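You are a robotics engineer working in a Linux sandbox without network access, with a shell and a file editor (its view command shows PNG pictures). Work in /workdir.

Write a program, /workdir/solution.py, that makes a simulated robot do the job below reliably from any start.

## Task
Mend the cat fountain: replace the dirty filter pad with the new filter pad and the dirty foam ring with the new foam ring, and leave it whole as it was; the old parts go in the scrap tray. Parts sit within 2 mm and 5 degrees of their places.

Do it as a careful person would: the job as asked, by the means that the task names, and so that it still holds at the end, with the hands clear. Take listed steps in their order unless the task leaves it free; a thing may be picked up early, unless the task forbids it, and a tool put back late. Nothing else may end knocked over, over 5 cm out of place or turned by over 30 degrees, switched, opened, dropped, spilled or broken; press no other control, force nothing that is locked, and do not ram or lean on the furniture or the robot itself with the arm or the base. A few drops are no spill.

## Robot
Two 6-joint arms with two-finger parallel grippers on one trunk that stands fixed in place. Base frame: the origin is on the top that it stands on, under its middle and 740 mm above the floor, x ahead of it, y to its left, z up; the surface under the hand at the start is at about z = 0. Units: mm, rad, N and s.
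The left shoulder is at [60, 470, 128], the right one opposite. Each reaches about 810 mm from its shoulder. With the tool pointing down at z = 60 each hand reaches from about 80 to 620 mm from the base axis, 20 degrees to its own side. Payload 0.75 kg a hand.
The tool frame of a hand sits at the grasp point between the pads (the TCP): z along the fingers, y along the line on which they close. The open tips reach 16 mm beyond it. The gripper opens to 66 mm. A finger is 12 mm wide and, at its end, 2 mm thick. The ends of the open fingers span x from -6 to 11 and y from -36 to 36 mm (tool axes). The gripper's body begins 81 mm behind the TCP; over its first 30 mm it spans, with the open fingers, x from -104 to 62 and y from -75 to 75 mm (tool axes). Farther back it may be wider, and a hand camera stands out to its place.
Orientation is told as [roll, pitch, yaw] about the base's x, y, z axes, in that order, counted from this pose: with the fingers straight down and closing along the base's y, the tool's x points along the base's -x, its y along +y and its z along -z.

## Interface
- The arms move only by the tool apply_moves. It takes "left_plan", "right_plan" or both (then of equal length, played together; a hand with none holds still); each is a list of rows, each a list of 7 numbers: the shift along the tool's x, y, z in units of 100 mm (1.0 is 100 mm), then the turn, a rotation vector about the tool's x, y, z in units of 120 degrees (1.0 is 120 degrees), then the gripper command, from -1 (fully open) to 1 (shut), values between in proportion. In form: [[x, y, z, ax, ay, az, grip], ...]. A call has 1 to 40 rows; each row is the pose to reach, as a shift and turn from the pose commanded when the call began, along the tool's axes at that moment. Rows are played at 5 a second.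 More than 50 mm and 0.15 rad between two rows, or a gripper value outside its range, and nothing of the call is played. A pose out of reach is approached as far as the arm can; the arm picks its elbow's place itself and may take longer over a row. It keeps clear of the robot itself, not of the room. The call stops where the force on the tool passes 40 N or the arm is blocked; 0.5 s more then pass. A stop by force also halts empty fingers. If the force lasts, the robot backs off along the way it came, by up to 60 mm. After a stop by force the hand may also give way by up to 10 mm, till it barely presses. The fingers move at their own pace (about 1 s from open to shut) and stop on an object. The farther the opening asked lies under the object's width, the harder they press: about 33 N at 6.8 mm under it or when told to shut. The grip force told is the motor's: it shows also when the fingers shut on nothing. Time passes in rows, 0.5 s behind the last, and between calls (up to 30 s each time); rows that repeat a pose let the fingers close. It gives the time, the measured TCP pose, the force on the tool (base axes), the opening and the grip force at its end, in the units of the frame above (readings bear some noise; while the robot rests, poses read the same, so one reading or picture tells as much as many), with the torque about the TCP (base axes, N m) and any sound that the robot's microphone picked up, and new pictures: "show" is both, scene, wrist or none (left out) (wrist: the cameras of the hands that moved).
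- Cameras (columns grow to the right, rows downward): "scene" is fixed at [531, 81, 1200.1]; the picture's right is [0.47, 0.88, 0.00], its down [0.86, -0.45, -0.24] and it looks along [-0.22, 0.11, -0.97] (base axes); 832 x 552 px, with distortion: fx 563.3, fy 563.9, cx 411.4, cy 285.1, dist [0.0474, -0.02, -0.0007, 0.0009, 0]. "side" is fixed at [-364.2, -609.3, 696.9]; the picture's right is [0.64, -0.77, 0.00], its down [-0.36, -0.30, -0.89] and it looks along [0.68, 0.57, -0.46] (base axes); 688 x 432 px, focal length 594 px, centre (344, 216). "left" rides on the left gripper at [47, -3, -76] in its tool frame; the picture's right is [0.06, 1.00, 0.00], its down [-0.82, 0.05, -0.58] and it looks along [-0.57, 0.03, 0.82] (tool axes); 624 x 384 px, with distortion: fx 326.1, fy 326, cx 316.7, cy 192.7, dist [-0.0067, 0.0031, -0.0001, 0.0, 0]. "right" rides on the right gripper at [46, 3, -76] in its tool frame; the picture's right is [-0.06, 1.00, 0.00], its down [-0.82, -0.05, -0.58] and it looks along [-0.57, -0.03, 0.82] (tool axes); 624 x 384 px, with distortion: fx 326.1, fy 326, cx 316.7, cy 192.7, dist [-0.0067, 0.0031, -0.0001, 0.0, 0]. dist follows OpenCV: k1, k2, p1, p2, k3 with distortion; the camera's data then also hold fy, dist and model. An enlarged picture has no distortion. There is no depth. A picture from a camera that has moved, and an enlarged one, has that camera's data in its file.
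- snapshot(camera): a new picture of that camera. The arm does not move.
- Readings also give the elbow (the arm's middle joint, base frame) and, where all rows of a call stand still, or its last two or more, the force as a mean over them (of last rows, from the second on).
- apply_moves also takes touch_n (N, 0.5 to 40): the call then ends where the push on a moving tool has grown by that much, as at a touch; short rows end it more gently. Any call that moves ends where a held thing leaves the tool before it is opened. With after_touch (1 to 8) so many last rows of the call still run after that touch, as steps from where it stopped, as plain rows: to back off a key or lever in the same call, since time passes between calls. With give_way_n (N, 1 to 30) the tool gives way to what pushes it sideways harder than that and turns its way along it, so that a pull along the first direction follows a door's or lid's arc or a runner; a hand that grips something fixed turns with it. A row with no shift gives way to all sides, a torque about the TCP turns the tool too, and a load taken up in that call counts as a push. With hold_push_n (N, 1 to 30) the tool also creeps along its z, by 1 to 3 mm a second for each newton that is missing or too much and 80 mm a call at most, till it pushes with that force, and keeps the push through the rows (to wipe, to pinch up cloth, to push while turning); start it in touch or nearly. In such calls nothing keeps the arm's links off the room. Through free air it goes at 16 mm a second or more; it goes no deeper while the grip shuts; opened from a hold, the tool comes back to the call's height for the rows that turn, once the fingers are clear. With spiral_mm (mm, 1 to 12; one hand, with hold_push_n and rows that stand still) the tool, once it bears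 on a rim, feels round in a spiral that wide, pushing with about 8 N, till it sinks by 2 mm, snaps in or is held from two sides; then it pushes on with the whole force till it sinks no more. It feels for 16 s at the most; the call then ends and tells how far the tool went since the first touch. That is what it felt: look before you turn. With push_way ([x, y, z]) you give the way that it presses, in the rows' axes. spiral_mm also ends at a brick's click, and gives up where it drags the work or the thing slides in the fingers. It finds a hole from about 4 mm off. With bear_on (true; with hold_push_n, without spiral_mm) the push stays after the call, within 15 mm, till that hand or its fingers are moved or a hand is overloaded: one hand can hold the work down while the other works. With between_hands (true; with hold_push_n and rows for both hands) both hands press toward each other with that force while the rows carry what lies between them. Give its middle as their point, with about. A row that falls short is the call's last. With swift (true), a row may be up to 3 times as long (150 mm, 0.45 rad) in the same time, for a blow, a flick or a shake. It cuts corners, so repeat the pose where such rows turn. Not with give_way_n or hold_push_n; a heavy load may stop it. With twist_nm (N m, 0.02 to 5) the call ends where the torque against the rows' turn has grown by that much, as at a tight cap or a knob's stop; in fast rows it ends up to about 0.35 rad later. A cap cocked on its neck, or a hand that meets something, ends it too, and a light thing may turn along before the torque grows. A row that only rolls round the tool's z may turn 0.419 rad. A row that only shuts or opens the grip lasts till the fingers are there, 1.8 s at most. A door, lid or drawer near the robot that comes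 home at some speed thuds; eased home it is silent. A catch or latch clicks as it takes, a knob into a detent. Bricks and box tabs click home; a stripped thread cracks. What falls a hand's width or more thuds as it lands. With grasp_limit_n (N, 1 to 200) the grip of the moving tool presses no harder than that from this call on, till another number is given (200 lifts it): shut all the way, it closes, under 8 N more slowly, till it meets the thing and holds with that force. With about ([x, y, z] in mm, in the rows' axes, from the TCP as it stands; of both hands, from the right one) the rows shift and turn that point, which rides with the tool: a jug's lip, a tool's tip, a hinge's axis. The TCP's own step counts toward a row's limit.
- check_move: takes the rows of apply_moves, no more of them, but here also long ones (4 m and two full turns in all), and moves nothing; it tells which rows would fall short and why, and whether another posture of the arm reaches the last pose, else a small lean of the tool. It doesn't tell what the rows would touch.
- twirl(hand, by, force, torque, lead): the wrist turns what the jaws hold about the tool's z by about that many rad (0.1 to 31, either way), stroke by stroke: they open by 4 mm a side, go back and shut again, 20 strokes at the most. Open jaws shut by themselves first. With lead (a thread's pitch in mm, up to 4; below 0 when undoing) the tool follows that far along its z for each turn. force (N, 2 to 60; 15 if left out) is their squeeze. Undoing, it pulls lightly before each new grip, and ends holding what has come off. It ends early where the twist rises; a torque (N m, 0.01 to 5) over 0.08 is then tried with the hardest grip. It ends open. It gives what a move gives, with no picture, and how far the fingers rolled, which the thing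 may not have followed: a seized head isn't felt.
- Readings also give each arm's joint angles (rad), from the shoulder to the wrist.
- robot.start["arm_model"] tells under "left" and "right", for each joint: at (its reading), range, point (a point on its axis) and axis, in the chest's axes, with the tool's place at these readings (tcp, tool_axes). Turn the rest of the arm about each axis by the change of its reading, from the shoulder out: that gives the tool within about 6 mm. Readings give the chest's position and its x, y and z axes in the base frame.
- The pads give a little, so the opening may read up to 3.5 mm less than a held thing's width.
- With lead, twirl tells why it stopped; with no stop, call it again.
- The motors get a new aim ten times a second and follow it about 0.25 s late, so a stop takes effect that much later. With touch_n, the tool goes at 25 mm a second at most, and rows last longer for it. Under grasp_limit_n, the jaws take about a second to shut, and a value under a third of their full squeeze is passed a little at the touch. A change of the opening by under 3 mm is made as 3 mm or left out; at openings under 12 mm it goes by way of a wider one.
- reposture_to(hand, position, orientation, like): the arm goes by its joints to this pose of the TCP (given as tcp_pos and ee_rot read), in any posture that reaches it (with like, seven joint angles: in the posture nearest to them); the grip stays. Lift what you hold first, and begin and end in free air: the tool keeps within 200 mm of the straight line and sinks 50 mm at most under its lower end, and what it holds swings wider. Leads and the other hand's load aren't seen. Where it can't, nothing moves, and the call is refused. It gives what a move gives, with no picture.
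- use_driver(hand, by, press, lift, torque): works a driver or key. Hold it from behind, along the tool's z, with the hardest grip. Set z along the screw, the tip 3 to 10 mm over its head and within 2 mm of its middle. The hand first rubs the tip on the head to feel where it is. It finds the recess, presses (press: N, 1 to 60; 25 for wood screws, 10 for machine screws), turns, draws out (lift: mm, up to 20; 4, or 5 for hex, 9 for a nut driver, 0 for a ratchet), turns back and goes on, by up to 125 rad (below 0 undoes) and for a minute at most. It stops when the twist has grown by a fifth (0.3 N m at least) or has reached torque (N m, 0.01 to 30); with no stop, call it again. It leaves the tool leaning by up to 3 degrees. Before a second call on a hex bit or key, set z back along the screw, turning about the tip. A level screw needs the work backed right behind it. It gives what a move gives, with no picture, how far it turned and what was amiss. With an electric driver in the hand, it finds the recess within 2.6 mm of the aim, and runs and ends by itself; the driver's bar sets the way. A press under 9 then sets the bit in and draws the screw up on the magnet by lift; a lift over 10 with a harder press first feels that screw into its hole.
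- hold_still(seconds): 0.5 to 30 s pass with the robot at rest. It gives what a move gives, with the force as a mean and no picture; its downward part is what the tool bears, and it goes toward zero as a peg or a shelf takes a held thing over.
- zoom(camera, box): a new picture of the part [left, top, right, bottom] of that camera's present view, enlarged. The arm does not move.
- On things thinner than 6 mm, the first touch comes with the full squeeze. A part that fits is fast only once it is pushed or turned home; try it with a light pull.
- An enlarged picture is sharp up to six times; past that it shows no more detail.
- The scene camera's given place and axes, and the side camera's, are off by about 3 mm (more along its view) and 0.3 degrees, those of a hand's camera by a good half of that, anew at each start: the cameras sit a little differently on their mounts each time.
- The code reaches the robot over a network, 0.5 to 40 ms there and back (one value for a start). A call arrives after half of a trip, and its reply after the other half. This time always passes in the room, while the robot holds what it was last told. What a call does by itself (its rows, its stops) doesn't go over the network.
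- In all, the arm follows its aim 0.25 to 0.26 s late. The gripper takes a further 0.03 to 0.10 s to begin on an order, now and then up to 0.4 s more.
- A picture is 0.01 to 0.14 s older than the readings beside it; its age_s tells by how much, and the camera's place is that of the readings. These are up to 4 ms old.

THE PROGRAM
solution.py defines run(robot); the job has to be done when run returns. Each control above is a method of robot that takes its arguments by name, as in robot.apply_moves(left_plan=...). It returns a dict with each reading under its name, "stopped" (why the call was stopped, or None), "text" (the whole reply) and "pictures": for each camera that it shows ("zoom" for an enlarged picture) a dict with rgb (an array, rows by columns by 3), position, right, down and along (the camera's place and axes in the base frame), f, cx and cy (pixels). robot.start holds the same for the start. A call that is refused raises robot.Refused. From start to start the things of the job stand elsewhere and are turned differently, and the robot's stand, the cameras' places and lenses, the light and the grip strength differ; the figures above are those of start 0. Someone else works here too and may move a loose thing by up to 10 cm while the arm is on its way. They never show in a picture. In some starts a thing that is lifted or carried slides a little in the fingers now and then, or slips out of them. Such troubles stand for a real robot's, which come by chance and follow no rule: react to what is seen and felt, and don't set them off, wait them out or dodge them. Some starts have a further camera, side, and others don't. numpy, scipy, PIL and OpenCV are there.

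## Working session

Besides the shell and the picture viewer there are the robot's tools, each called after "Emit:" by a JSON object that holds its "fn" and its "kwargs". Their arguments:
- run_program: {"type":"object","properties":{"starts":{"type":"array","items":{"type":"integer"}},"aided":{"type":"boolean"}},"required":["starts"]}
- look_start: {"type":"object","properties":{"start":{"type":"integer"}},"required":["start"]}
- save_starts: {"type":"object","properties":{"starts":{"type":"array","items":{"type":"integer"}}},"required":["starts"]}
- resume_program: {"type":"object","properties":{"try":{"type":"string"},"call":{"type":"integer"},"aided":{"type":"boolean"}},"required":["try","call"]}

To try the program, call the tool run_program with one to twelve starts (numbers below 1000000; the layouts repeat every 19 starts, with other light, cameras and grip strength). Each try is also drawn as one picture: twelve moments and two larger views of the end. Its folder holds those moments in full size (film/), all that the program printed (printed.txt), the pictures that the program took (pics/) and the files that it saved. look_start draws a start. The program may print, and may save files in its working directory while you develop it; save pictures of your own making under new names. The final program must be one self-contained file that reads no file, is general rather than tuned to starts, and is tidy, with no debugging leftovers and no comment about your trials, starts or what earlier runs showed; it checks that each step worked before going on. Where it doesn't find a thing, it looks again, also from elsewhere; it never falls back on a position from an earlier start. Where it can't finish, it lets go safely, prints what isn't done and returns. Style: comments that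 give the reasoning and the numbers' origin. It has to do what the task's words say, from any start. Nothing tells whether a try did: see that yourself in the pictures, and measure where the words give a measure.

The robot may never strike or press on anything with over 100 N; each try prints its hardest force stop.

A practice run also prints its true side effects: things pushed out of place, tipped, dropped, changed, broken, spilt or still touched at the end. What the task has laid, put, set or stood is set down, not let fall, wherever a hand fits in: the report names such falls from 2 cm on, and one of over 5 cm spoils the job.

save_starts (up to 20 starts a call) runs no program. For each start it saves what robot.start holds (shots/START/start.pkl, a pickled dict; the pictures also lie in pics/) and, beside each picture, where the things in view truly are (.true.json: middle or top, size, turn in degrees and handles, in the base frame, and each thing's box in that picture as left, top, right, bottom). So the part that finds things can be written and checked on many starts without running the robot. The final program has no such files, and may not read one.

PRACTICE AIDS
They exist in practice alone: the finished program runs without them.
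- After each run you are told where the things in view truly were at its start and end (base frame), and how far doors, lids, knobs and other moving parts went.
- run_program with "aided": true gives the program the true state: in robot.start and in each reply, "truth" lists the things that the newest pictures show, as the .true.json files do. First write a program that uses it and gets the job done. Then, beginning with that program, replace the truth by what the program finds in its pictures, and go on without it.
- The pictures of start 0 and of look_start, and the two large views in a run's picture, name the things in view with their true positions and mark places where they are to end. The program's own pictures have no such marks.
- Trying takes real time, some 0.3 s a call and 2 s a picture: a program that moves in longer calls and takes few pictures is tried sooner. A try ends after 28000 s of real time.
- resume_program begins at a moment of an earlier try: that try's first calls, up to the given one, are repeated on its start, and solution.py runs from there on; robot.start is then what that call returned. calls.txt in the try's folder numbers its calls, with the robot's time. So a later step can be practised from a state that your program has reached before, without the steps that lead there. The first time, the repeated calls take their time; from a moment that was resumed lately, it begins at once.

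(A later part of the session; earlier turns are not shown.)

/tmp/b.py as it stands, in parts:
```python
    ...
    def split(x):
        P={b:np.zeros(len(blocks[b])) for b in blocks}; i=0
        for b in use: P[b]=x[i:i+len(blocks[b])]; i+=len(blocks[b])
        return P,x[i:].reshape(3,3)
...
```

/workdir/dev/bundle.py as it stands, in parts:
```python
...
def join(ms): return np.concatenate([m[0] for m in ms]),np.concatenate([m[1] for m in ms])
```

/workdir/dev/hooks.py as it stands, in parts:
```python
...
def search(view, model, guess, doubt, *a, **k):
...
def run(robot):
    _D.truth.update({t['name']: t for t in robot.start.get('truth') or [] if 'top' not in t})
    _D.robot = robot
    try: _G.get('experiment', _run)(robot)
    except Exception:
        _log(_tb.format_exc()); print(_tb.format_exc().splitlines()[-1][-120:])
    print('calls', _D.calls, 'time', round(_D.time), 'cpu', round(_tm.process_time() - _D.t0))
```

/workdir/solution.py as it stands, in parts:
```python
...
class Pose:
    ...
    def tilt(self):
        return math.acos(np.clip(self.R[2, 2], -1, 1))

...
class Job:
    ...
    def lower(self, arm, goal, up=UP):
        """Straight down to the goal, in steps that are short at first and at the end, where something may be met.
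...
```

Emit:
{"fn": "run_program", "kwargs": {"starts": [620001,620002,620003,620004,620005,620006], "aided": true}}

```text
start 620001: the program ran to its end; ended at 1314 s after 966 calls; force stops 0; side effects: none; picture: runs/060_start620001/film.png
truly, at the start (base frame, mm): cat fountain bowl middle [111.0, 142.0, 69.0], turned -90.0 degrees; foam ring middle [296.0, 122.0, 13.0], turned 169.0 degrees; filter pad middle [225.0, 388.0, 11.0], turned -109.0 degrees; steel dome middle [111.0, 142.0, 98.0], turned -90.0 degrees; flower spout middle [111.0, 142.0, 139.0], turned -90.0 degrees; scrap tray top [340.0, -120.0, 4.0], turned -90.0 degrees; leaflet middle [486.0, 259.0, 133.0], turned -91.0 degrees
truly, at the end (base frame, mm): cat fountain bowl middle [111.0, 142.0, 69.0], turned -90.0 degrees; foam ring middle [110.0, 143.0, 30.0], turned -178.0 degrees; filter pad middle [110.0, 142.0, 78.0], turned -148.0 degrees; steel dome middle [111.0, 143.0, 98.0], turned -89.0 degrees; flower spout middle [110.0, 143.0, 139.0], turned -90.0 degrees; dirty filter pad middle [340.0, -161.0, 15.0], turned -128.0 degrees; dirty foam ring middle [342.0, -51.0, 17.0], turned -71.0 degrees; scrap tray top [340.0, -120.0, 4.0], turned -90.0 degrees
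The fountain is mended.
calls 966 time 1313 cpu 69

start 620002: the program ran to its end; ended at 1373 s after 1023 calls; force stops 0; side effects: none; picture: runs/060_start620002/film.png
truly, at the start (base frame, mm): cat fountain bowl middle [194.0, 215.0, 69.0], turned -79.0 degrees; foam ring middle [444.0, 179.0, 13.0], turned -128.0 degrees; filter pad middle [344.0, 414.0, 11.0], turned 89.0 degrees; steel dome middle [194.0, 215.0, 98.0], turned -79.0 degrees; flower spout middle [194.0, 215.0, 139.0], turned -79.0 degrees; scrap tray top [440.0, -120.0, 4.0], turned -90.0 degrees; leaflet middle [597.0, 257.0, 133.0], turned -90.0 degrees
truly, at the end (base frame, mm): cat fountain bowl middle [194.0, 215.0, 69.0], turned -79.0 degrees; foam ring middle [195.0, 215.0, 30.0], turned -152.0 degrees; filter pad middle [194.0, 215.0, 78.0], turned 41.0 degrees; steel dome middle [194.0, 214.0, 98.0], turned -81.0 degrees; flower spout middle [194.0, 214.0, 139.0], turned -79.0 degrees; dirty filter pad middle [440.0, -160.0, 15.0], turned -129.0 degrees; dirty foam ring middle [443.0, -50.0, 17.0], turned -70.0 degrees; scrap tray top [440.0, -120.0, 4.0], turned -90.0 degrees
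The fountain is mended.
calls 1023 time 1372 cpu 75

start 620003: the program ran to its end; ended at 1297 s after 963 calls; force stops 0; side effects: none; picture: runs/060_start620003/film.png
truly, at the start (base frame, mm): cat fountain bowl middle [185.0, 95.0, 69.0], turned -90.0 degrees; foam ring middle [213.0, 261.0, 13.0], turned -168.0 degrees; filter pad middle [283.0, 533.0, 11.0], turned 51.0 degrees; steel dome middle [185.0, 95.0, 98.0], turned -90.0 degrees; flower spout middle [185.0, 95.0, 139.0], turned -90.0 degrees; scrap tray top [390.0, -120.0, 4.0], turned -90.0 degrees; leaflet middle [540.0, 243.0, 133.0], turned -91.0 degrees
truly, at the end (base frame, mm): cat fountain bowl middle [185.0, 95.0, 69.0], turned -90.0 degrees; foam ring middle [184.0, 94.0, 30.0], turned 177.0 degrees; filter pad middle [185.0, 94.0, 78.0], turned -30.0 degrees; steel dome middle [185.0, 95.0, 98.0], turned -93.0 degrees; flower spout middle [185.0, 94.0, 139.0], turned -90.0 degrees; dirty filter pad middle [389.0, -160.0, 15.0], turned -136.0 degrees; dirty foam ring middle [389.0, -53.0, 17.0], turned -77.0 degrees; scrap tray top [390.0, -120.0, 4.0], turned -90.0 degrees
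The fountain is mended.
calls 963 time 1296 cpu 59

start 620004: the program ran to its end; ended at 1329 s after 985 calls; force stops 0; side effects: none; picture: runs/060_start620004/film.png
truly, at the start (base frame, mm): cat fountain bowl middle [204.0, 108.0, 69.0], turned -132.0 degrees; foam ring middle [283.0, 321.0, 13.0], turned 37.0 degrees; filter pad middle [266.0, 460.0, 11.0], turned -15.0 degrees; steel dome middle [204.0, 108.0, 98.0], turned -132.0 degrees; flower spout middle [204.0, 108.0, 139.0], turned -132.0 degrees; scrap tray top [440.0, -120.0, 4.0], turned -90.0 degrees; leaflet middle [568.0, 251.0, 133.0], turned -89.0 degrees
truly, at the end (base frame, mm): cat fountain bowl middle [204.0, 108.0, 69.0], turned -132.0 degrees; foam ring middle [204.0, 107.0, 30.0], turned 5.0 degrees; filter pad middle [204.0, 108.0, 78.0], turned -72.0 degrees; steel dome middle [204.0, 108.0, 98.0], turned -133.0 degrees; flower spout middle [203.0, 108.0, 139.0], turned -132.0 degrees; dirty filter pad middle [445.0, -166.0, 15.0], turned 166.0 degrees; dirty foam ring middle [436.0, -48.0, 17.0], turned -118.0 degrees; scrap tray top [440.0, -120.0, 4.0], turned -90.0 degrees
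The fountain is mended.
calls 985 time 1328 cpu 72

start 620005: the program ran to its end; ended at 1292 s after 975 calls; force stops 0; side effects: none; picture: runs/060_start620005/film.png
truly, at the start (base frame, mm): cat fountain bowl middle [185.0, 147.0, 69.0], turned -128.0 degrees; foam ring middle [340.0, 348.0, 13.0], turned 113.0 degrees; filter pad middle [401.0, 580.0, 11.0], turned 166.0 degrees; steel dome middle [185.0, 147.0, 98.0], turned -128.0 degrees; flower spout middle [185.0, 147.0, 139.0], turned -128.0 degrees; scrap tray top [440.0, -120.0, 4.0], turned -90.0 degrees; leaflet middle [604.0, 230.0, 133.0], turned -90.0 degrees
truly, at the end (base frame, mm): cat fountain bowl middle [185.0, 147.0, 69.0], turned -128.0 degrees; foam ring middle [185.0, 146.0, 30.0], turned 36.0 degrees; filter pad middle [184.0, 147.0, 78.0], turned 52.0 degrees; steel dome middle [186.0, 146.0, 98.0], turned -129.0 degrees; flower spout middle [185.0, 147.0, 139.0], turned -130.0 degrees; dirty filter pad middle [435.0, -151.0, 15.0], turned -176.0 degrees; dirty foam ring middle [440.0, -51.0, 17.0], turned -106.0 degrees; scrap tray top [440.0, -120.0, 4.0], turned -90.0 degrees
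The fountain is mended.
calls 975 time 1292 cpu 60

start 620006: the program ran to its end; ended at 591 s after 402 calls; force stops 0; side effects: cf filter old was dropped, not set down; picture: runs/060_start620006/film.png
truly, at the start (base frame, mm): cat fountain bowl middle [273.0, 128.0, 69.0], turned -93.0 degrees; foam ring middle [364.0, 323.0, 13.0], turned 156.0 degrees; filter pad middle [301.0, 555.0, 11.0], turned 76.0 degrees; steel dome middle [273.0, 128.0, 98.0], turned -93.0 degrees; flower spout middle [273.0, 128.0, 139.0], turned -93.0 degrees; scrap tray top [440.0, -120.0, 4.0], turned -90.0 degrees; leaflet middle [604.0, 230.0, 133.0], turned -90.0 degrees
truly, at the end (base frame, mm): cat fountain bowl middle [273.0, 128.0, 69.0], turned -93.0 degrees; foam ring middle [364.0, 323.0, 13.0], turned 156.0 degrees; filter holder middle [273.0, 128.0, 81.0], turned -93.0 degrees; filter pad middle [301.0, 555.0, 11.0], turned 76.0 degrees; steel dome middle [502.0, 589.0, 24.0], turned -7.0 degrees; flower spout middle [125.0, 169.0, 17.0], turned 163.0 degrees; dirty filter pad middle [175.0, -51.0, 11.0], turned 61.0 degrees; scrap tray top [440.0, -120.0, 4.0], turned -90.0 degrees
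Cannot finish: the fingers did not close on the dirty filter pad.
Not done: the dirty filter pad is not in the scrap tray; the dirty foam ring is not in the scrap tray; the new foam ring is not in its place; the new filter pad is not in its place; the steel dome is not in its place; the flower spout is not in its place.
calls 402 time 591 cpu 298
```

```bash
cd /workdir && dev/ev 060 14 160 | head -90; cat dev/lg
```

```text
== 060_start620001 calls 966 time 1313 cpu 69
304 TRUTH steel dome [297. 575. 24.] 0.0 -> [362. 561. 24.] 0.0 tilt 0
351 !! review Setback the steel dome does not show in its place
573 !! EXPERIMENT spun filter holder
611 !! install Setback the filter holder does not sit in its place
701 !! EXPERIMENT spun new filter pad
733 !! install Setback the new filter pad does not sit in its place
882 !! EXPERIMENT spun flower spout
905 !! install Setback the flower spout does not sit in its place
== 060_start620002 calls 1023 time 1372 cpu 75
180 STOPPED stopped in row 9 (left hand): the held thing left the tool
180 !! along Setback the left arm was stopped: stopped in row 9 (left hand): the held thing left the tool
185 !! check_grip Setback the dirty filter pad has slipped out
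619 !! EXPERIMENT spun filter holder
650 !! install Setback the filter holder does not sit in its place
742 !! EXPERIMENT spun new filter pad
777 !! install Setback the new filter pad does not sit in its place
856 TRUTH steel dome [283. 605. 24.] 10.0 -> [201. 639. 24.] 9.0 tilt 0
857 !! pick Setback the steel dome is no longer there
939 !! EXPERIMENT spun flower spout
962 !! install Setback the flower spout does not sit in its place
== 060_start620003 calls 963 time 1296 cpu 59
124 TRUTH steel dome [184. 95. 98.] -90.0 -> [186. 95. 98.] -93.0 tilt 0
338 TRUTH pump cage [184. 94. 37.] -90.0 -> [186. 95. 37.] -91.0 tilt 0
341 TRUTH pump cage [186. 95. 37.] -91.0 -> [184. 94. 37.] -91.0 tilt 0
564 !! EXPERIMENT spun filter holder
600 !! install Setback the filter holder does not sit in its place
690 !! EXPERIMENT spun new filter pad
725 !! install Setback the new filter pad does not sit in its place
876 !! EXPERIMENT spun flower spout
899 !! install Setback the flower spout does not sit in its place
== 060_start620004 calls 985 time 1328 cpu 72
561 !! EXPERIMENT spun filter holder
601 !! install Setback the filter holder does not sit in its place
695 !! EXPERIMENT spun new filter pad
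734 !! install Setback the new filter pad does not sit in its place
897 !! EXPERIMENT spun flower spout
921 !! install Setback the flower spout does not sit in its place
== 060_start620005 calls 975 time 1292 cpu 60
347 TRUTH pump cage [185. 147. 37.] -128.0 -> [186. 147. 37.] -133.0 tilt 0
574 !! EXPERIMENT spun filter holder
607 !! install Setback the filter holder does not sit in its place
700 !! EXPERIMENT spun new filter pad
736 !! install Setback the new filter pad does not sit in its place
889 !! EXPERIMENT spun flower spout
913 !! install Setback the flower spout does not sit in its place
== 060_start620006 calls 402 time 591 cpu 298
131 TRUTH steel dome [274. 128. 98.] -93.0 -> [272. 127. 98.] -93.0 tilt 0
187 STOPPED stopped in row 8 (left hand): the held thing left the tool
187 !! along Setback the left arm was stopped: stopped in row 8 (left hand): the held thing left the tool
192 !! check_grip Setback the dirty filter pad has slipped out
252 !! pick Setback the fingers did not close on the dirty filter pad
273 !! pick Setback the fingers did not close on the dirty filter pad
294 !! pick Setback the fingers did not close on the dirty filter pad
316 !! pick Setback the fingers did not close on the dirty filter pad
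338 TRUTH dirty filter pad [170. -50. 11.] 61.0 -> [173. -51. 11.] 61.0 tilt 180
338 !! pick Setback the fingers did not close on the dirty filter pad
360 !! pick Setback the fingers did not close on the dirty filter pad
379 TRUTH dirty filter pad [173. -51. 11.] 62.0 -> [175. -51. 11.] 62.0 tilt 180
379 !! pick Setback the fingers did not close on the dirty filter pad
399 !! pick Setback the fingers did not close on the dirty filter pad
#!/bin/sh
# lg run from to [pattern to drop]
awk -v a=$2 -v b=$3 '$1>=a && $1<=b' /workdir/runs/$1*/log.txt | grep -v -E "${4:-^$}" | sed -E 's/^ *([0-9]+) +[0-9.]+ +[0-9]+s/\1/; s/  */ /g; s/\[ /[/g; s/ \]/]/g' | cut -c1-200
```

View /workdir/runs/060_start620006/film.png

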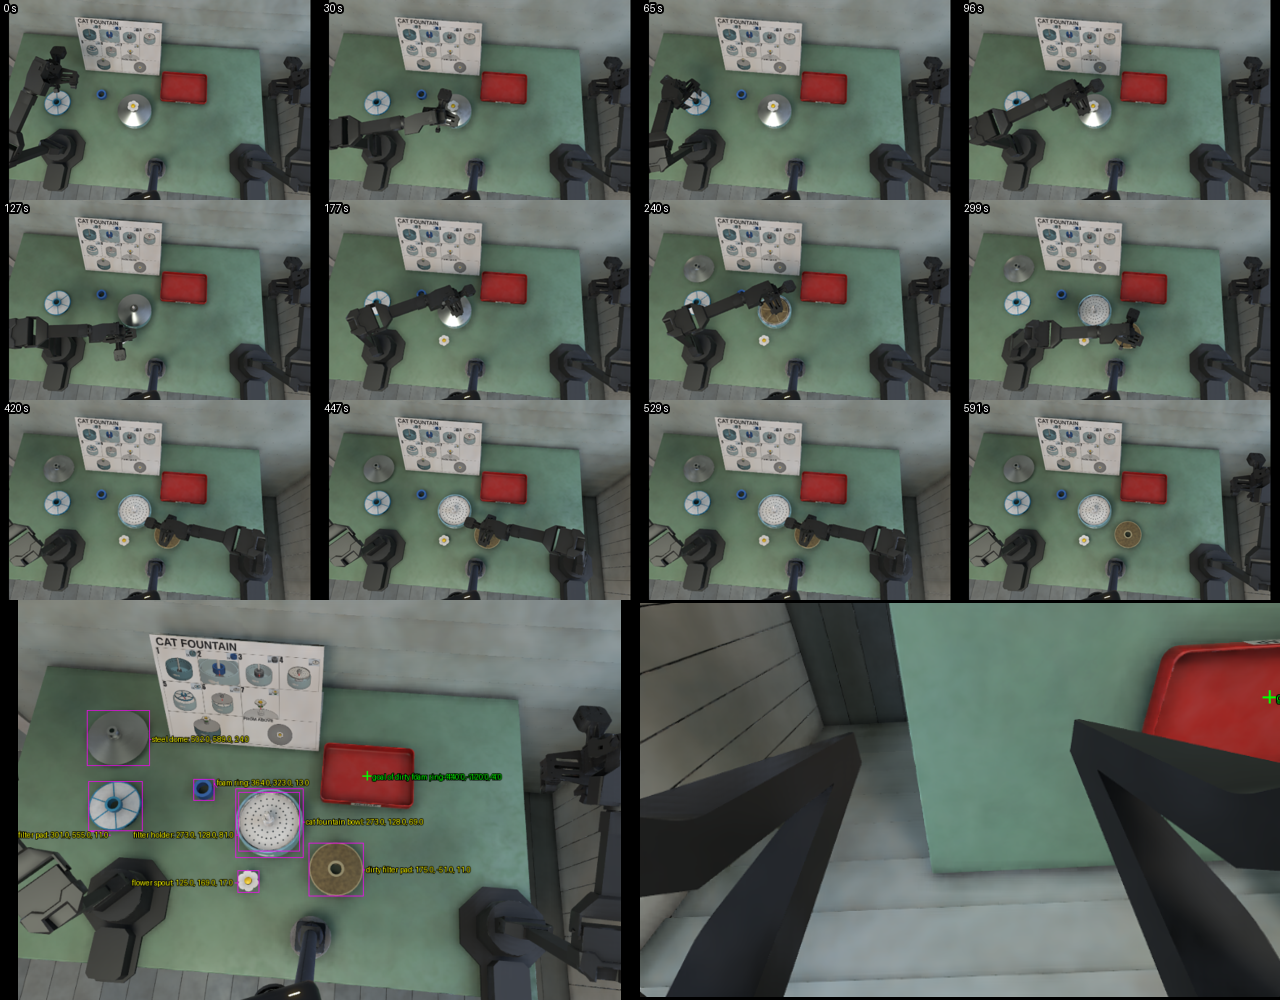

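```bash
cd /workdir && dev/lg 060_start620006 172 254 'search|SYNC|GAUGE' | head -90; cat dev/pic; dev/pic 060_start620006 180 188 199 207 215 245
```

```text
172 along <H[273.89 127.05 129.2] lean0.0 yaw-58> off[0.03 -0.15 0.51] [-0.1 -0.14 -0.24] F[0.6 -2.1 4.4] w63.7
173 along <H[273.89 127.05 128.] lean0.0 yaw-58> off[0.03 -0.16 -0.71] [0.04 -0.05 -0.06] F[1. -2.1 5.] w63.7
173 = 0.00
173 sight left dirty filter pad
174 add True [<[273.09 129.21 -0.78] tilt0.1 yaw-32.8> share0.60 n121] label20 cost24 n17 place[272.65 129.06]
174 = True <[272.68 129.44 67.5] tilt0.0 yaw27.2> true[273. 128. 78.] foot67.0 tilt0 yaw-93.0
174 lower left <H[274. 127.32 93.] lean0.0 yaw-58> [0. 0. 1.]
175 along <H[274. 127.32 123.34] lean0.0 yaw-58> off[0.08 -0.4 0.29] [0.13 0.03 0.02] F[0.2 -2.3 5.] w63.7
176 along <H[274. 127.32 119.34] lean0.0 yaw-58> off[-0.31 -0.42 -0.2] [-0.03 0.06 0.02] F[2.1 -2.8 4.8] w63.7
177 along <H[274. 127.32 115.34] lean0.0 yaw-58> off[0.21 0.37 -0.61] [0.02 0.09 -0.03] F[0. -0.2 4.6] w63.7
178 along <H[274. 127.32 109.34] lean0.0 yaw-58> off[0.01 -0.05 0.58] [0.12 0.15 -0.09] F[2.8 -1.9 4.4] w63.7
179 along <H[274. 127.32 100.34] lean0.0 yaw-58> off[-0.08 0.02 0.49] [0.07 0.12 -0.03] F[1.5 -2.1 4.1] w63.7
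180 along <H[274. 127.32 95.] lean0.0 yaw-58> off[-0.07 0.3 0.02] [0.07 0.12 -0.03] F[1.3 -1.5 5.5] w63.7
181 along <H[274. 127.32 93.] lean0.0 yaw-58> off[0.13 -0.31 -0.07] [0.07 0.12 -0.03] F[1.2 -1.7 5.] w63.7
181 = 0.00
182 set_fingers (0, 15.0) -> 39.5 gf12.5
182 lift left dirty filter pad -1.01
183 along <H[273.41 127.8 175.32] lean0.2 yaw-58> off[-0.6 0.09 -2.12] [0.22 0.07 0.05] F[0.1 0.1 -7.] w39.4
183 check_grip left
184 = grip pinch[-0.45 0.06 -3.65] axis[0.54 -0.07 -57.29] true[273. 128. 161.] foot150.0 tilt0 yaw-93.0
184 fetch right dirty filter pad
184 put_down left .
187 STOPPED stopped in row 8 (left hand): the held thing left the tool; the commanded pose is now the measured one
187 !! along Setback the left arm was stopped: stopped in row 8 (left hand): the held thing left the tool; the commanded pose is now the measured one
187 !! put_down Setback the left arm was stopped: stopped in row 8 (left hand): the held thing left the tool; the commanded pose is now the measured one
187 !! fetch Setback the left arm was stopped: stopped in row 8 (left hand): the held thing left the tool; the commanded pose is now the measured one
187 !! scrap Setback the left arm was stopped: stopped in row 8 (left hand): the held thing left the tool; the commanded pose is now the measured one
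189 recover the left arm was stopped: stopped in row 8 (left hand): the held thing left the tool; the commanded pose is now the measured one
189 check_grip left
191 set_fingers (0, 15.0) -> 0.0 gf25.5
192 set_fingers (64.0,) -> 64.2 gf0.0
192 !! check_grip Setback the dirty filter pad has slipped out
192 !! recover Setback the dirty filter pad has slipped out
194 recover the dirty filter pad has slipped out
194 rise left
194 rise right
194 trace dirty filter pad
194 rest left
197 along <H[236.78 646.78 320.] lean0.0 yaw45> off[-1.66 -2.75 4.06] [0.51 -0.72 -0.03] F[4.4 1.6 -0.5] w64.2
197 rest right
198 rest right
199 set_fingers (66.0,) -> 64.2 gf0.1
202 along <H[164.54 0.27 159.27] lean0.0 yaw-78> off[1.81 -0.71 -2.83] [0.11 0.03 0.08] F[-2.2 13.1 -3.6] w64.2
206 along <H[126.27 -30.9 159.27] lean0.0 yaw-18> off[-0.76 0.6 -1.14] [0.25 0.11 -0.07] F[-1.6 10.8 -2.4] w64.2
210 along <H[210.67 -17.28 159.27] lean0.0 yaw-138> off[0.08 -0.13 -1.63] [0.21 -0.02 0.05] F[-6.2 17.6 -6.5] w64.2
211 trace (v041,v042,v043) dirty filter pad [172.4 -48.46] 78.30
211 SUPPORT [<[171.39 -48.18 13.28] tilt0.3 yaw40.5> share0.69 n1167]
211 SUPPORT [<[171.39 -48.18 13.28] tilt0.3 yaw40.5> share0.69 n1166]
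211 SUPPORT [<[171.39 -48.18 13.29] tilt0.3 yaw-2.2> share0.70 n1171]
211 SUPPORT [<[171.39 -48.18 13.3] tilt0.3 yaw-11.2> share0.70 n1180]
211 SUPPORT [<[171.4 -48.2 13.28] tilt0.3 yaw-9.9> share0.69 n1168]
211 SUPPORT [<[171.39 -48.18 13.3] tilt0.3 yaw4.9> share0.69 n1159]
211 SUPPORT [<[171.39 -48.19 13.27] tilt0.3 yaw-33.4> share0.69 n1167]
211 SUPPORT [<[171.39 -48.19 13.3] tilt0.3 yaw-30.8> share0.70 n1184]
211 SUPPORT [<[171.39 -48.2 13.27] tilt0.3 yaw19.2> share0.69 n1166]
211 SUPPORT [<[171.4 -48.19 13.29] tilt0.3 yaw-8.5> share0.68 n1151]
211 SUPPORT [<[171.39 -48.19 13.29] tilt0.3 yaw9.2> share0.70 n1176]
211 SUPPORT [<H[239.11 -28.62 71.39] lean88.7 yaw66> share0.30 n231]
211 SUPPORT [<[198.19 19.26 44.94] tilt55.2 yaw36.9> share0.35 n374]
211 = True <[171.39 -48.19 13.3] tilt0.3 yaw29.2> true[171. -50. 11.] foot0.0 tilt180 yaw61.0
211 scrap dirty filter pad
211 fetch right dirty filter pad
211 take_over right dirty filter pad
211 rest left
215 along <H[236.78 646.78 320.] lean0.0 yaw45> off[-1.77 -1.15 -0.15] [0.01 0.15 -0.15] F[6.2 4.7 4.6] w64.2
215 calibrate right dirty filter pad ((0,0),(-45,15),(30,15))
215 locate right dirty filter pad 0.00 0.00
218 along <H[163.98 -87.63 134.3] lean0.0 yaw75> off[0.32 -0.87 -5.] [-0.75 0.32 -0.1] F[-1.7 -10.7 -2.7] w65.9
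219 sight right dirty filter pad 20 v044
219 add True [<[172.91 -37.39 15.8] tilt2.9 yaw29.3> share0.69 n378] label27 cost2 n1 place[170.95 -47.73]
219 = True <[170.95 -47.73 0.] tilt0.0 yaw29.3> true[171. -50. 11.] foot0.0 tilt180 yaw61.0
219 locate right dirty filter pad -0.79 0.26
222 along <H[114.32 -84.17 106.88] lean15.0 yaw30> off[-0.41 -0.96 -3.04] [-0.59 0.08 -0.14] F[0.5 -3.6 0.4] w65.9
223 sight right dirty filter pad 20 v045
223 add True [<[167.82 -47.17 1.51] tilt0.6 yaw27.5> share0.68 n385] label27 cost4 n2 place[170.59 -48.27]
223 = True <[170.59 -48.27 0.] tilt0.0 yaw27.5> true[171. -50. 11.] foot0.0 tilt180 yaw61.0
223 locate right dirty filter pad 0.52 0.26
226 along <H[191.16 -112.4 106.88] lean15.0 yaw105> off[-0.59 -0.77 0.08] [-0.07 -0.06 -0.34] F[-4.3 -6.5 -2.6] w65.9
227 sight right dirty filter pad 20 v046
227 add True [<[171.26 -48.3 0.79] tilt0.3 yaw23.9> share0.69 n394] label27 cost6 n3 place[170.53 -48.75]
227 = True <[170.53 -48.75 0.] tilt0.0 yaw23.9> true[171. -50. 11.] foot0.0 tilt180 yaw61.0
227 locate right scrap tray
230 along <H[390.2 -165.26 181.62] lean0.0 yaw43> off[0.9 -0.39 -1.75] [0.07 -0.11 0.21] F[-11.1 -9.9 -6.] w65.9
231 sight right scrap tray 20 v047
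231 add True [<[431.5 -130.82 -2.45] tilt0.0 yaw88.8> share0.60 n51] label12 cost7 n4 place[436.16 -119.93]
231 = True <[436.16 -119.93 0.] tilt0.0 yaw88.8> true[440. -120. 15.] foot0.0 tilt0 yaw-90.0
231 pick right dirty filter pad .
231 locate right dirty filter pad
234 along <H[162.45 -86.74 121.] lean0.0 yaw75> off[0.56 1.15 -2.81] [-0.49 -0.03 -0.2] F[3.2 12.1 0.2] w65.9
235 sight right dirty filter pad 20 v048
#!/usr/bin/env python3
# pic run call [call...] : the pictures of these snapshot calls (nearest at or after) as /tmp/m.png
import sys,glob,subprocess
run=glob.glob(f'/workdir/runs/{sys.argv[1]}*')[0]
calls=[int(l.split()[0]) for l in open(run+'/calls.txt') if l.split()[-1] in('snapshot','zoom')]
files=[f for f in sorted(glob.glob(run+'/pics/*.png'),key=lambda f:int(f.split('/')[-1].split('_')[0])) if not f.split('/')[-1].startswith('000')]
calls=calls[len(calls)-len(files):]
sel=[files[next(i for i,c in enumerate(calls) if c>=int(a))] for a in sys.argv[2:]]
subprocess.run(['python3','/workdir/dev/mont.py','/tmp/m.png',str(min(3,len(sel))),'620',*sel])
```

View /tmp/m.png

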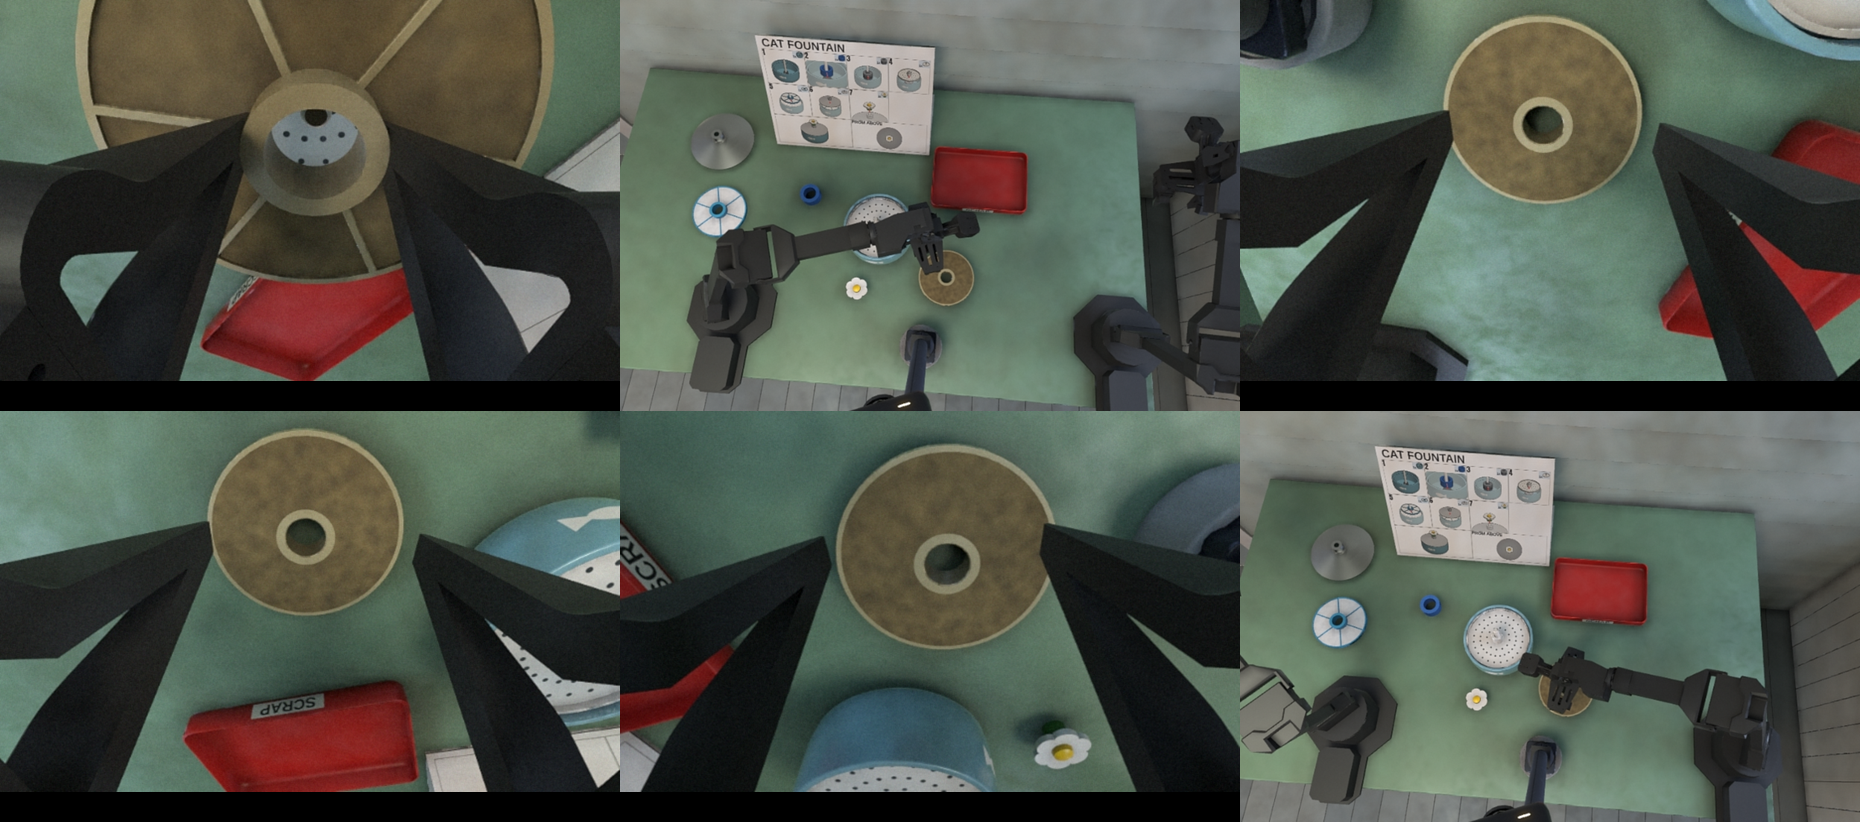

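```bash
cd /workdir && cat > /tmp/slips.py <<'E'
import re,glob,collections
n=0;C=collections.defaultdict(list)
for d in sorted(glob.glob('/workdir/runs/0*')):
    try: L=open(d+'/log.txt').read().splitlines()
    except FileNotFoundError: continue
    exp='EXPERIMENT' in '\n'.join(L) or 'experiment' in open(d+'/solution.py').read().lower()
    n+=1
    for i,l in enumerate(L):
        m=re.search(r'!! check_grip Setback the (.*) has slipped out',l)
        if m:
            t=None
            for k in L[i:i+400]:
                mm=re.search(r'= (True|False) .*true\[([^\]]*)\] foot(\S+) tilt(\S+)',k)
                if mm: t=(mm.group(3),mm.group(4)); break
            C[m.group(1)].append((d.split('/')[-1].replace('_start','/')+('x' if exp else ''),t))
print(n)
for k,v in C.items():
    print(k,len(v),'flat',sum(1 for _,t in v if t and t[1]=='0'),[f'{a}:{t}' for a,t in v if t and t[1]!='0'])
E
python3 /tmp/slips.py; grep -c "" runs/060_start620006/log.txt; ls runs/060_start620006 runs/060_start620006/ck; sed -n 120,175p dev/hooks.py | cut -c1-220; ls /tmp/exp* dev
```

```text
154
new foam ring 13 flat 12 []
dirty foam ring 8 flat 4 ["024/11x:('24.0', '22')", "033/32x:('0.0', '180')", "033/33x:('7.0', '130')", "040/26x:('4.0', '180')"]
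steel dome 11 flat 10 ["028/29x:('-5.0', '10')"]
filter holder 12 flat 8 ["033/35x:('42.0', '50')", "050/5089x:('0.0', '4')", "052/600003x:('-1.0', '3')", "056/5085x:('-1.0', '4')"]
pump cage 14 flat 11 ["040/25x:('-17.0', '143')", "040/27x:('-4.0', '33')", "043/69944x:('27.0', '19')"]
new filter pad 6 flat 5 ["043/70555x:('-8.0', '15')"]
dirty filter pad 11 flat 10 ["060/620006x:('0.0', '180')"]
flower spout 48 flat 10 ["036/30x:('-19.0', '52')", "036/30x:('0.0', '180')", "036/31x:('-19.0', '52')", "036/32x:('0.0', '180')", "036/33x:('-19.0', '52')", "036/33x:('-19.0', '52')", "036/33x:('-19.0', '52')", "036/34x:('-19.0', '52')", "036/35x:('0.0', '180')", "037/30x:('-19.0', '52')", "037/31x:('0.0', '180')", "037/32x:('-19.0', '52')", "037/33x:('-19.0', '52')", "037/33x:('0.0', '180')", "037/34x:('0.0', '180')", "037/35x:('-19.0', '52')", "038/30x:('-759.0', '52')", "038/31x:('0.0', '180')", "038/32x:('0.0', '180')", "038/33x:('0.0', '180')", "038/34x:('-19.0', '52')", "038/35x:('-22.0', '54')", "039/30x:('-19.0', '52')", "039/31x:('-19.0', '52')", "039/32x:('0.0', '180')", "039/32x:('0.0', '180')", "039/32x:('0.0', '180')", "039/32x:('-759.0', '52')", "039/33x:('-19.0', '52')", "039/33x:('0.0', '180')", "039/33x:('0.0', '180')", "039/33x:('0.0', '180')", "039/34x:('-19.0', '52')", "039/34x:('-19.0', '52')", "039/34x:('-19.0', '52')", "039/35x:('-19.0', '52')", "039/35x:('-19.0', '52')", "039/35x:('-759.0', '52')"]
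818
runs/060_start620006:
calls.txt
ck
film
film.png
joints.pkl
log.txt
pics
printed.txt
rec1_left.png
rec1_scene.png
rec2_left.png
rec2_scene.png
rec3_left.png
rec3_scene.png
rec4_left.png
rec4_scene.png
rec5_left.png
rec5_scene.png
searches.pkl
solution.py
v

runs/060_start620006/ck:
0.pkl
103.pkl
133.pkl
150.pkl
184.pkl
194.pkl
399.pkl
61.pkl
86.pkl
    def persistent_id(self, o):
        if o is _D.robot: return 'robot'
        return _SHARED.get(id(o))
class _Unpickler(_pk.Unpickler):
    def persistent_load(self, k): return _D.robot if k == 'robot' else _G[k]
def _save():
    _os.makedirs('ck', exist_ok=True)
    link = _D.job.link; keep = link.readings
    link.readings = {k: v for k, v in keep.items() if k not in ('pictures', 'truth')}
    with open(f'ck/{_D.calls}.pkl', 'wb') as f: _Pickler(f).dump((_D.job, _D.calls, _D.truth, next(_labels)))
    link.readings = keep
def _load(path):
    global _labels
    with open(f'/workdir/runs/{path}', 'rb') as f: _D.job, _D.calls, _D.truth, n = _Unpickler(f).load()
    _labels = itertools.count(n + 1)
    return _D.job
for _n in ('insist', 'thread', 'put_down', 'trace'):
    def _wrap(f):
        def g(self, *a, **k): _save(); return f(self, *a, **k)
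        return g
    setattr(Job, _n, _wrap(getattr(Job, _n)))
def _shot(name, *cams):
    for cam in cams or ('left',):
        r = _D.job.link.call('snapshot', camera=cam); cv2.imwrite(f'{name}_{cam}.png', r['pictures'][cam]['rgb'][..., ::-1])
_run = run
def run(robot):
    _D.truth.update({t['name']: t for t in robot.start.get('truth') or [] if 'top' not in t})
    _D.robot = robot
    try: _G.get('experiment', _run)(robot)
    except Exception:
        _log(_tb.format_exc()); print(_tb.format_exc().splitlines()[-1][-120:])
    print('calls', _D.calls, 'time', round(_D.time), 'cpu', round(_tm.process_time() - _D.t0))
/tmp/exp_rim.py
/tmp/exp_spin.py

dev:
bundle.py
cast.py
cast2.py
centre.py
core.py
e1.py
e2.py
e3.py
e4.py
e5.py
e6.py
e7.py
e8.py
e9.py
ed.py
ev
exp1.py
extremes.py
hand.py
hooks.py
inj
inject.py
kin.py
lg
lib.py
mont.py
mov.py
old
pic
replay.py
shapes0.py
sightings009.pkl
slides.py
spin.py
trays.py
vis.py
```

```bash
cd /workdir && cat dev/inject.py | cut -c1-200; ls dev/inj; head -30 dev/inj/$(ls dev/inj | tail -1) | cut -c1-200; cat dev/ed.py
```

```text
import random as _rnd
_R=_rnd.Random(); _done={}
_play=Arm.play
def _slip_play(self, commands, **options):
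    part=self.held
    if part is None or len(commands)<9 or options: return _play(self, commands, **options)
    key=(part.name,_D.step)
    if key not in _done: _done[key]=_R.choice([0,1,1]) if _R.random()<RATE.get(part.name,RATE[None]) else -1
    _done[key]-=1
    if _done[key]!=-1: return _play(self, commands, **options)
    k=_R.randint(3,len(commands)-4)
    st=_play(self,commands[:k]) if k>30 else None
    if st: return st
    head=[] if k>30 else commands[:k]
    a=self.plan(head+commands[k:k+4]); rows=a[f'{self.side}_plan']; g=1-2*min(66,float(self.reading('width'))+12)/66
    for r in rows[len(head):]: r[6]=g
    self.link.call('apply_moves',**a); self.aim=commands[k+3]
    _log('STOPPED injected',part.name,_fmt(self.pose()*self.grip))
    _play(self,[self.aim]*2); self.aim=self.joints()
    return 'injected slip'
Arm.play=_slip_play
_ins=Job.insist
def _insist(self,step,*a):
    _D.step=step.__name__; return _ins(self,step,*a)
Job.insist=_insist
def experiment(robot):
    _R.seed(str(robot.start['right_tcp_pos'])+SEED); _run(robot)
RATE={None:0.3,'flower spout':0,'pump cage':0.7,'dirty foam ring':0.6,'new foam ring':0.6}; SEED='b'
dev/inj
def sub(p, old, new, count=1):
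    p='/workdir/'+p; s=open(p).read(); assert old in s, (p, old[:60]); open(p,'w').write(s.replace(old,new,count))
def cut(p, a, b, new):
    p='/workdir/'+p; s=open(p).read(); i=s.index(a); j=s.index(b,i) if b else len(s); open(p,'w').write(s[:i]+new+s[j:])head: cannot open 'dev/inj/dev/inj' for reading: Not a directory
```

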